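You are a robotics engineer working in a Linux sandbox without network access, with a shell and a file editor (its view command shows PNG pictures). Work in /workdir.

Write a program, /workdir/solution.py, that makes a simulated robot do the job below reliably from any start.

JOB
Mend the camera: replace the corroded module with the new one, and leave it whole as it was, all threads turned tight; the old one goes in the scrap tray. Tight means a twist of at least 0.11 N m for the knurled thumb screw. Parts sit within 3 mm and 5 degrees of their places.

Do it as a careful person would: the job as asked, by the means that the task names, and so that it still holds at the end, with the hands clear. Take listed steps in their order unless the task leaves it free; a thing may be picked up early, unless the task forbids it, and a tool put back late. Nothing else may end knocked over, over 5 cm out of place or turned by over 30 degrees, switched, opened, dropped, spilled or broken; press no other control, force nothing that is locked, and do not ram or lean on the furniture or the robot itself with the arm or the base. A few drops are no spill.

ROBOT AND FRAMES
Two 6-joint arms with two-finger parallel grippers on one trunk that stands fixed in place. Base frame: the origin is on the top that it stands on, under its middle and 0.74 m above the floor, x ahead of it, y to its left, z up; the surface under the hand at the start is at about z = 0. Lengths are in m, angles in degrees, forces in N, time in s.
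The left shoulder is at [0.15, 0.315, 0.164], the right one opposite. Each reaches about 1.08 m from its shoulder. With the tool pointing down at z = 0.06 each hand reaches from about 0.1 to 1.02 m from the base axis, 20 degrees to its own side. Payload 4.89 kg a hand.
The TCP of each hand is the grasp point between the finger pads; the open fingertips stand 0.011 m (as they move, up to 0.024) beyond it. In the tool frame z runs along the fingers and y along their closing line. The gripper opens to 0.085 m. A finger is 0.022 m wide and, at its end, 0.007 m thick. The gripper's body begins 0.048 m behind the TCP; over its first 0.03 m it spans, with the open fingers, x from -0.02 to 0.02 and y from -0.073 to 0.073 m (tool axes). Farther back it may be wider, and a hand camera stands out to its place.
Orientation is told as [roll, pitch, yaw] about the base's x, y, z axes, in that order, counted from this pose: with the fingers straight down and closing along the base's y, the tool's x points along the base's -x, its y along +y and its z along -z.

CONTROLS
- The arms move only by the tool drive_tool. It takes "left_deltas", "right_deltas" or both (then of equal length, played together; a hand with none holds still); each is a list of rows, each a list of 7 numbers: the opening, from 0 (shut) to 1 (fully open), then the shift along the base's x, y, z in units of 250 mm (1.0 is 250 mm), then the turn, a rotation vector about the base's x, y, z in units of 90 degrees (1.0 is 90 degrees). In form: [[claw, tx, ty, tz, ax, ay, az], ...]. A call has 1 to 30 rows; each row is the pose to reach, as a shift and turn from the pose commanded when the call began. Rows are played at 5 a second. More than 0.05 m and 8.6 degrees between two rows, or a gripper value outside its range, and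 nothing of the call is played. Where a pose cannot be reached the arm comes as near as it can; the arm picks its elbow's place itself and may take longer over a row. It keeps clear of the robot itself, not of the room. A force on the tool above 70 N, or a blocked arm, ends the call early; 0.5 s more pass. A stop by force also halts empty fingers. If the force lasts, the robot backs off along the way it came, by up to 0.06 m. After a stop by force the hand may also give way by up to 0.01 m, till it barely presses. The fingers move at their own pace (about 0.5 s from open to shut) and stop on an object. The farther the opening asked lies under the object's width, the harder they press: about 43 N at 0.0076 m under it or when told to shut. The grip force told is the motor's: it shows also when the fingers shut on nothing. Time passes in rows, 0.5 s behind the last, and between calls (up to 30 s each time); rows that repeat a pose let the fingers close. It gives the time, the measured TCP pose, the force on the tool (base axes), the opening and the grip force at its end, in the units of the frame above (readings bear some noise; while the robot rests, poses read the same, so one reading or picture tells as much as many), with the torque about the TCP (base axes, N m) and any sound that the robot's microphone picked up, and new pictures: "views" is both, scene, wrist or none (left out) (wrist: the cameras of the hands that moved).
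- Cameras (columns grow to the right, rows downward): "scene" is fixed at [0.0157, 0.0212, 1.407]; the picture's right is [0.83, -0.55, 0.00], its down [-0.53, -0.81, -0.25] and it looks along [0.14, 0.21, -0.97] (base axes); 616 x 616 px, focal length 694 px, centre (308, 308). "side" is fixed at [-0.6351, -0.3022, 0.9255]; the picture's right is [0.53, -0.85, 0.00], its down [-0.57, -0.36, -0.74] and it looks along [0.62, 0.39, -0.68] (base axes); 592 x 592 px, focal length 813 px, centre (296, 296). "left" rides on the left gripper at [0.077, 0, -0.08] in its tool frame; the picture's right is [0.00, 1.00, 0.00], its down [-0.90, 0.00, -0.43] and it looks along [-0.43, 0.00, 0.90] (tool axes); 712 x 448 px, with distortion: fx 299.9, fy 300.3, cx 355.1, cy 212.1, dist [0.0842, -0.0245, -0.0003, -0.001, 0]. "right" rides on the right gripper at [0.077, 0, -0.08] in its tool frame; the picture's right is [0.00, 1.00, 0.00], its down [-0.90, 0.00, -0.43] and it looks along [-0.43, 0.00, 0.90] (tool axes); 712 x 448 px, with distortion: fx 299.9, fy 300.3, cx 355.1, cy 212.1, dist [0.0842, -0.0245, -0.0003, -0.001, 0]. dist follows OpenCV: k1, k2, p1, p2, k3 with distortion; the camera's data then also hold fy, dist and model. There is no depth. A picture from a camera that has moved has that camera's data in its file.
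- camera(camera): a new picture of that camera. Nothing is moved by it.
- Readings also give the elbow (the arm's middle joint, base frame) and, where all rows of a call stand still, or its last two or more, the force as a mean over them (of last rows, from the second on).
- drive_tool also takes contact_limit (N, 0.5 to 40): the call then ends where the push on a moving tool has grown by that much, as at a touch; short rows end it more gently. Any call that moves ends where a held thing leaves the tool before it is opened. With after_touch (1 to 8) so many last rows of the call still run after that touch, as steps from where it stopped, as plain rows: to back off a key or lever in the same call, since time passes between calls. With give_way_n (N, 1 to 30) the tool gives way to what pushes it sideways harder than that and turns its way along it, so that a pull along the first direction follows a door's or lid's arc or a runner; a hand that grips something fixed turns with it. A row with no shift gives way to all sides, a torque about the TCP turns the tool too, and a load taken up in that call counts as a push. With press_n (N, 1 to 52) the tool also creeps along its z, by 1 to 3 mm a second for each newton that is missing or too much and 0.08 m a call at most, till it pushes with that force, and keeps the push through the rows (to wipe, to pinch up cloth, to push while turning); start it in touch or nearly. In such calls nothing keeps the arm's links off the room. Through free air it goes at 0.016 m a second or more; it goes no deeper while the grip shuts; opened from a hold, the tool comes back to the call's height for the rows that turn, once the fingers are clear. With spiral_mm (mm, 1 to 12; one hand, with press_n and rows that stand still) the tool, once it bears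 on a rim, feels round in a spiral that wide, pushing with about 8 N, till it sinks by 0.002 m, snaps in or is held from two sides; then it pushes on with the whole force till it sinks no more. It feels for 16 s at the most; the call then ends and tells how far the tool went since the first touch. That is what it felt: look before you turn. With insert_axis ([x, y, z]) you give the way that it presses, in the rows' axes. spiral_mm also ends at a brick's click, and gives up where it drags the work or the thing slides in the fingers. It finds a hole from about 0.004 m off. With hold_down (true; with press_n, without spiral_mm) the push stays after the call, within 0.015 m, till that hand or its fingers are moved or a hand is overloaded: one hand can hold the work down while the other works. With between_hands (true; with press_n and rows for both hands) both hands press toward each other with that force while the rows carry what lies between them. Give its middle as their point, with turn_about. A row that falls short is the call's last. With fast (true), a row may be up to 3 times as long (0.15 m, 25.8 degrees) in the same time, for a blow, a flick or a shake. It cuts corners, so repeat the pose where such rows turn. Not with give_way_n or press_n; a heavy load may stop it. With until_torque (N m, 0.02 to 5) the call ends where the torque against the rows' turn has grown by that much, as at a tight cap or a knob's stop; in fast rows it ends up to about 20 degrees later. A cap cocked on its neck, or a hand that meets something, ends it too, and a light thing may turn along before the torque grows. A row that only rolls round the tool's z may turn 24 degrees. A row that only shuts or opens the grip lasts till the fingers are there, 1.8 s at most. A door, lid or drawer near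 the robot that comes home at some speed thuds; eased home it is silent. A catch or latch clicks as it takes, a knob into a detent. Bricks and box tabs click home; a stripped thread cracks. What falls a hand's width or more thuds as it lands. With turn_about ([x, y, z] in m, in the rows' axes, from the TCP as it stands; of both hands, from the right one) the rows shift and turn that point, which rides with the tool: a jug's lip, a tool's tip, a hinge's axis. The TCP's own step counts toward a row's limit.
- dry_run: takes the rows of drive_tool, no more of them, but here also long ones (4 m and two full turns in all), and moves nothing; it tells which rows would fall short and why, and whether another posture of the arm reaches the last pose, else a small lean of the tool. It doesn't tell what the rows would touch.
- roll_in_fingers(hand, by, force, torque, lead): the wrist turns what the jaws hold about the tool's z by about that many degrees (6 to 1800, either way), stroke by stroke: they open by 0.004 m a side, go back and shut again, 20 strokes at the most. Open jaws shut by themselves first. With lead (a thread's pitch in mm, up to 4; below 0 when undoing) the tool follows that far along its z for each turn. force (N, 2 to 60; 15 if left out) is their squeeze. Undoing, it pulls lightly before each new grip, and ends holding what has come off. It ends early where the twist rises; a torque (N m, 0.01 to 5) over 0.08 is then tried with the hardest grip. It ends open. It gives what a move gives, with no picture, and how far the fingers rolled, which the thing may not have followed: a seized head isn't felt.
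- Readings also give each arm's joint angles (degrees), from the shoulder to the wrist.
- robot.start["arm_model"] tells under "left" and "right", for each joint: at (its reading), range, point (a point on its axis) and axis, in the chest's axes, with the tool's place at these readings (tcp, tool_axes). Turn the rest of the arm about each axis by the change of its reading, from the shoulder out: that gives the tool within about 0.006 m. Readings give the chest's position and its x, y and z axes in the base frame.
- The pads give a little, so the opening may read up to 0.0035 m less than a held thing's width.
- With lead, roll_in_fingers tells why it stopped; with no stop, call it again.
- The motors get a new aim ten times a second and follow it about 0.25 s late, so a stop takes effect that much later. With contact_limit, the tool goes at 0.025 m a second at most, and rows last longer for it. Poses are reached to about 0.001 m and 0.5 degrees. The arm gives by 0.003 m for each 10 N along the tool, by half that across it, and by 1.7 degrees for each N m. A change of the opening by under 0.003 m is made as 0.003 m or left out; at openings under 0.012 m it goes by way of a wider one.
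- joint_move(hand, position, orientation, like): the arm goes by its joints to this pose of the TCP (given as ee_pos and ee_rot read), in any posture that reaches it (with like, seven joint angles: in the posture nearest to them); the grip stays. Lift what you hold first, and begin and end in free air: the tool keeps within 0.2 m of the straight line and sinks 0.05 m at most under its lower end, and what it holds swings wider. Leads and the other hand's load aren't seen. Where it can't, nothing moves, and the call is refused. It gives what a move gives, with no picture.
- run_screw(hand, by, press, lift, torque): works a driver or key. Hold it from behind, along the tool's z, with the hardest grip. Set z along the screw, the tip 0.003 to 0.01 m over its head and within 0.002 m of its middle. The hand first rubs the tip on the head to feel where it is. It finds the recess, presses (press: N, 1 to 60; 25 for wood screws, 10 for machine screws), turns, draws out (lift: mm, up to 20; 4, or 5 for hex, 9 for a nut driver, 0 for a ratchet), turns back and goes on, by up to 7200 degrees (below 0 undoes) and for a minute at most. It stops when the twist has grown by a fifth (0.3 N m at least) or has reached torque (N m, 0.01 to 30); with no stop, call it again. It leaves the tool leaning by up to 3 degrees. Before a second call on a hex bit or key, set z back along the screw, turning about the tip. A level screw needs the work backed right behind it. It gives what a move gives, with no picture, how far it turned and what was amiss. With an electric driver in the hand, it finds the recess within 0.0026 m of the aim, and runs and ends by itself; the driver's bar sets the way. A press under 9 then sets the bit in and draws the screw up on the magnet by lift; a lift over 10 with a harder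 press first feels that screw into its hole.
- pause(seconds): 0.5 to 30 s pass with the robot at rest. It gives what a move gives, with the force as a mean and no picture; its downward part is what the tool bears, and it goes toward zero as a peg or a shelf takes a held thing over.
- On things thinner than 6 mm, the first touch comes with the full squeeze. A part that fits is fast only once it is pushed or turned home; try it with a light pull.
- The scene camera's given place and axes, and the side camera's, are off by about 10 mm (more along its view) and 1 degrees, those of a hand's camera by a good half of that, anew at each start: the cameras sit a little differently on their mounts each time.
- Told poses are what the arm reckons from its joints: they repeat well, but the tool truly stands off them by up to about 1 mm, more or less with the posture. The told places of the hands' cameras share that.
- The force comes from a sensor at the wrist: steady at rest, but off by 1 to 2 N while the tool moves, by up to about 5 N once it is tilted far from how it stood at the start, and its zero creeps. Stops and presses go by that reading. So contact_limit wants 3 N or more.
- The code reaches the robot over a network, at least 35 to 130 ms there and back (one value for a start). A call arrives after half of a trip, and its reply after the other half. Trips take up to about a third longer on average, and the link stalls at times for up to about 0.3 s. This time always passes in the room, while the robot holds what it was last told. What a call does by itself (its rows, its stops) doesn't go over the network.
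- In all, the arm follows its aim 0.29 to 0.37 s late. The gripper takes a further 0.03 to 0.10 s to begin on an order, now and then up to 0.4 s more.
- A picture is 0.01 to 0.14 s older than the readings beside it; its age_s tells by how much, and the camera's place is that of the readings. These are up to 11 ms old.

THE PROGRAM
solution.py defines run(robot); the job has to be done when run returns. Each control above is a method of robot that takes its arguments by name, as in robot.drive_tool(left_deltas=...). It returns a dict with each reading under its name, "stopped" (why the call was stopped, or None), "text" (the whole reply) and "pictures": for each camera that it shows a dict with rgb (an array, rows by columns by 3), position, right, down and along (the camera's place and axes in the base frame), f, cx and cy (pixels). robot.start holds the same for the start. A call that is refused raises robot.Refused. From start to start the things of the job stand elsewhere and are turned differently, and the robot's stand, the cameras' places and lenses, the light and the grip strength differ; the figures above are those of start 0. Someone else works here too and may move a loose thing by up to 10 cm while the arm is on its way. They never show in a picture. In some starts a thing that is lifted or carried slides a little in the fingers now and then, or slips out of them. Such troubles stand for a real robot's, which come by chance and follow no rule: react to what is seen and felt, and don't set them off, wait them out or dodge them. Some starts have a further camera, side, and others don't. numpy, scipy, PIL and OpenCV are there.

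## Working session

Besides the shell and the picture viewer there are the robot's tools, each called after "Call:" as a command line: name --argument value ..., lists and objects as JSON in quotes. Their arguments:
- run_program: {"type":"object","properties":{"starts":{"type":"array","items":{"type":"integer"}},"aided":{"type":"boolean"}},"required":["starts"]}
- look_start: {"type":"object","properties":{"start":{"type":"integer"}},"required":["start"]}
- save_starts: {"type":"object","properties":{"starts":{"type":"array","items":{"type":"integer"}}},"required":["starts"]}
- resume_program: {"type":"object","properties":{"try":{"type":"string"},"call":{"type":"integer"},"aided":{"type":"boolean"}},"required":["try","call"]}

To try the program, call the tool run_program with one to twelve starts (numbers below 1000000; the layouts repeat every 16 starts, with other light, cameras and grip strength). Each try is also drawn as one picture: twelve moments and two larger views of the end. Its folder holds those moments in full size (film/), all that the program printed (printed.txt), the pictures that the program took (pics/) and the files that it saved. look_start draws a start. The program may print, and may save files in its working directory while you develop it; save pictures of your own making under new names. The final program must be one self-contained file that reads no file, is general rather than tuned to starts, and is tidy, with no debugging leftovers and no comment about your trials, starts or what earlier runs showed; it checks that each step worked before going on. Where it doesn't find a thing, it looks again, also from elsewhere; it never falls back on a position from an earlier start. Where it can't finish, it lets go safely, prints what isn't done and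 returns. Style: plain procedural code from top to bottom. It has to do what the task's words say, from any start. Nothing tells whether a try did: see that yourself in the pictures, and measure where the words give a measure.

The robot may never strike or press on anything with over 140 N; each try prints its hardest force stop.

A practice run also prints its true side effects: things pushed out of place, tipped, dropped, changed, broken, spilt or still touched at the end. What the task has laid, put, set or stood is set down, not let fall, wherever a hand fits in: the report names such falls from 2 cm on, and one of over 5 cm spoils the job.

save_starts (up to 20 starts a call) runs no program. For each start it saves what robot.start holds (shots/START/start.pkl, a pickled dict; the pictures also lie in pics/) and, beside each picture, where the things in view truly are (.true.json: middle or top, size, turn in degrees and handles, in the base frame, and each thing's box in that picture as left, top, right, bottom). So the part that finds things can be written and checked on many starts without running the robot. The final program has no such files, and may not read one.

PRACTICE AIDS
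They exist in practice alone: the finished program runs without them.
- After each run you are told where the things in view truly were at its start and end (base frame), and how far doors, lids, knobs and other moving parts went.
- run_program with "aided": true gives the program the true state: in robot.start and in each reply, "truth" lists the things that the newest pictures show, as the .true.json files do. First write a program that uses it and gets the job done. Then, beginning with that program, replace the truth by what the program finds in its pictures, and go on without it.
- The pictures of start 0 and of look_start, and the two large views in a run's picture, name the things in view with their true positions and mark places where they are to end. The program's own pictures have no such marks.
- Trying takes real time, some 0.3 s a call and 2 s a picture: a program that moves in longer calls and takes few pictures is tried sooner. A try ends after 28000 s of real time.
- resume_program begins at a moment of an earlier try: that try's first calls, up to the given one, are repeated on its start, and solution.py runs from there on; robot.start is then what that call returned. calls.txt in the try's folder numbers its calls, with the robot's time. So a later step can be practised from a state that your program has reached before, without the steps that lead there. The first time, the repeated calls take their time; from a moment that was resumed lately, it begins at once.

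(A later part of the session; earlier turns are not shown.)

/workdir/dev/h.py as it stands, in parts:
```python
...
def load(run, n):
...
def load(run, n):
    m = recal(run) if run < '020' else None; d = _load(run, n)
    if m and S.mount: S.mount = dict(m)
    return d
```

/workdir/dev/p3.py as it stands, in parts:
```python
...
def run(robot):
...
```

View /tmp/o.png

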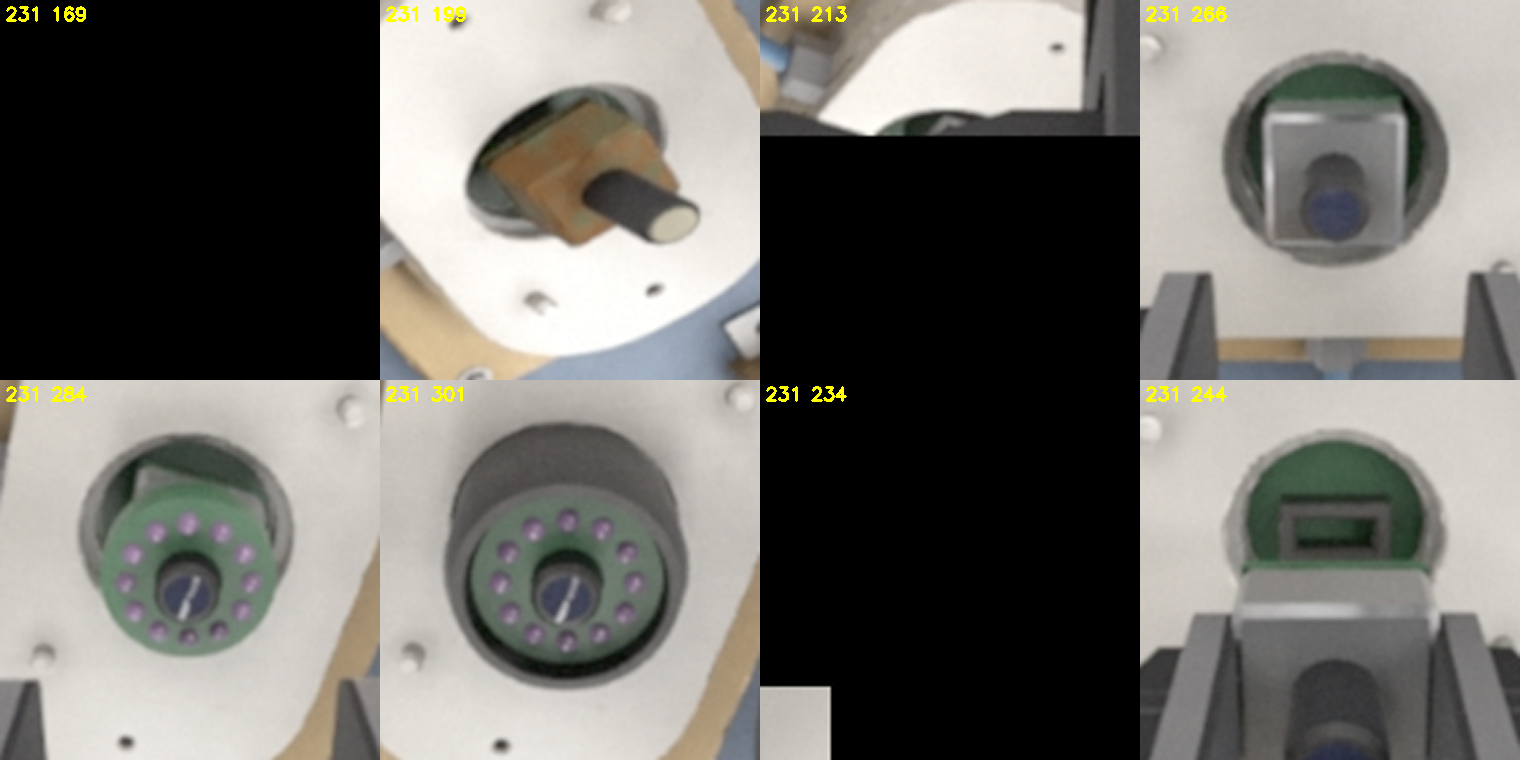

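```bash
cd /workdir && python3 - <<'E'
import cv2, numpy as np, json, os
def crop(run, n, P):
    im = cv2.imread(f'runs/{run}/pics/{n}_right.png'); c = json.load(open(f'runs/{run}/pics/{n}_right.json'))
    d = np.array(P) - c['position']; z = d @ c['along']; x, y = d @ c['right'] / z, d @ c['down'] / z
    u, v = int(c['cx'] + c['f'] * x), int(c['cy'] + c['f'] * y)
    half = int(0.022 * c['f'] / z)
    if not (half < u < 712 - half and half < v < 448 - half) or z > 0.25 or z < 0: return None
    t = cv2.resize(im[v - half:v + half, u - half:u + half], (250, 250), interpolation=cv2.INTER_CUBIC)
    t = np.clip(255 * (t / 255.) ** 0.7, 0, 255).astype(np.uint8)
    cv2.putText(t, f'{run[-3:]} {n}', (5, 20), 0, 0.6, (0, 255, 255), 2)
    return t
tiles = []
for r, lo in (('062_start231', 266), ('062_start233', 286)):
    ns = sorted(x[:3] for x in os.listdir(f'runs/{r}/pics') if x.endswith('right.png'))
    ts = [crop(r, n, (0.225, -0.27, 0.075)) for n in ns if int(n) >= lo]
    ts = [t for t in ts if t is not None][:12]
    ts += [np.zeros((250, 250, 3), np.uint8)] * (12 - len(ts))
    tiles += [np.hstack(ts[:6]), np.hstack(ts[6:])]
cv2.imwrite('/tmp/o.png', np.vstack(tiles))
E
```

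```text
(no output)
```

View /tmp/o.png

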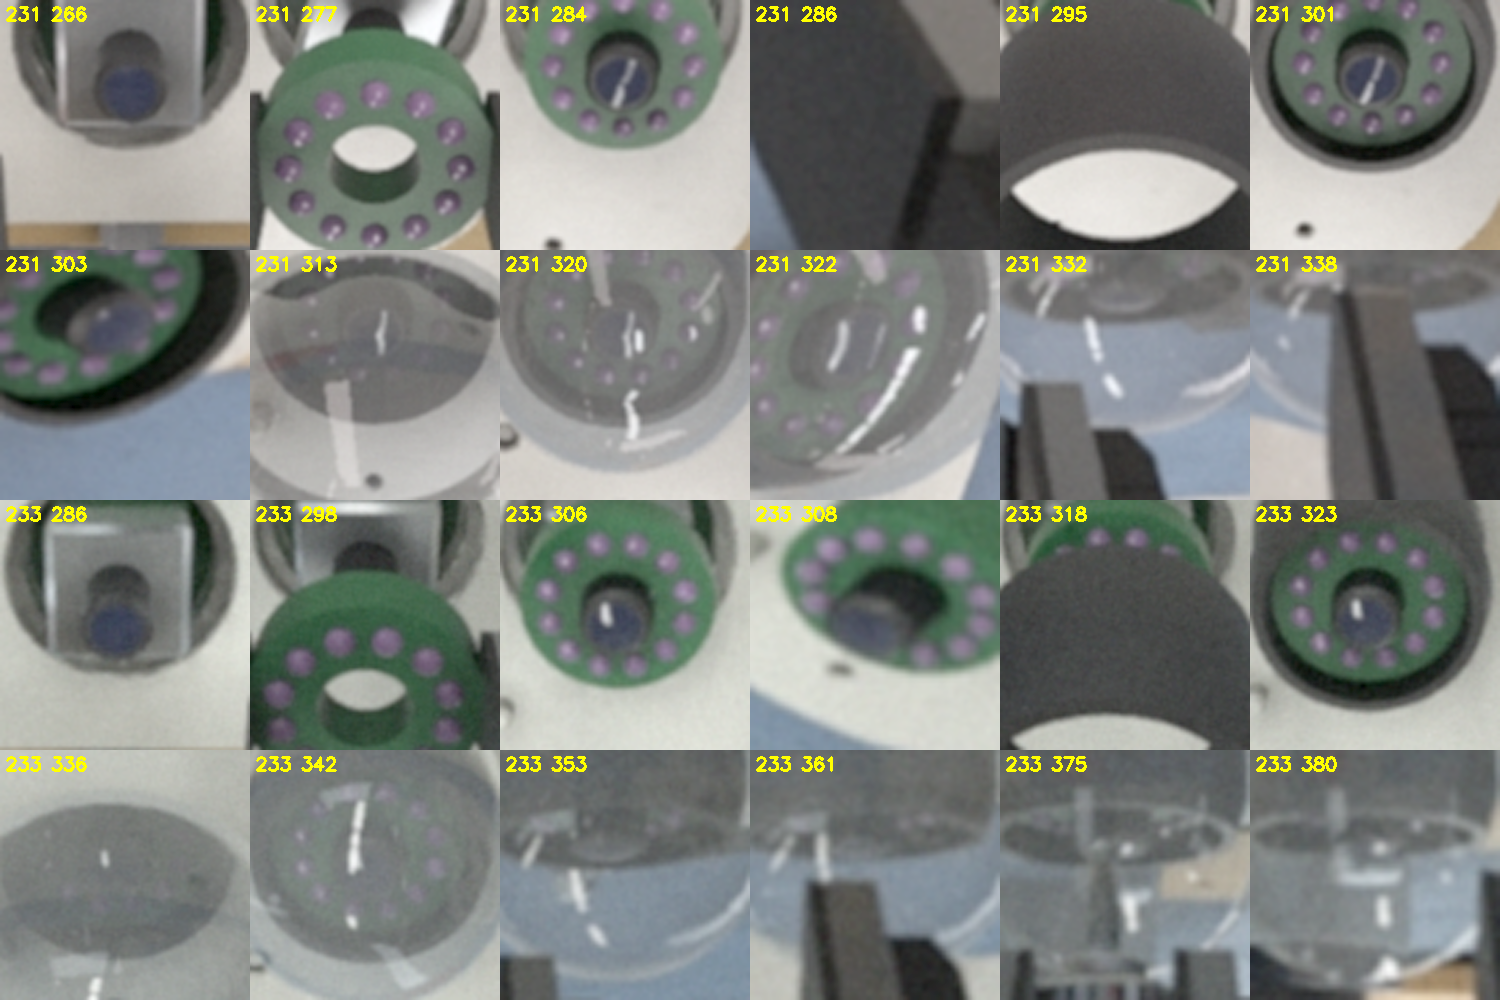

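```bash
cd /workdir && cmp solution.py runs/062_start235/solution.py && echo "same file as the one tried"; python3 -m py_compile solution.py && echo compiles; grep -n "^import\|^from" solution.py; grep -c "open(\|truth\|pickle\|imwrite" solution.py
```

```text
same file as the one tried
compiles
7:from itertools import islice, product
8:from types import SimpleNamespace
10:import cv2
11:import numpy as np
12:from numpy.linalg import inv, norm
13:from scipy.optimize import least_squares
14:from scipy.spatial.transform import Rotation
0
```

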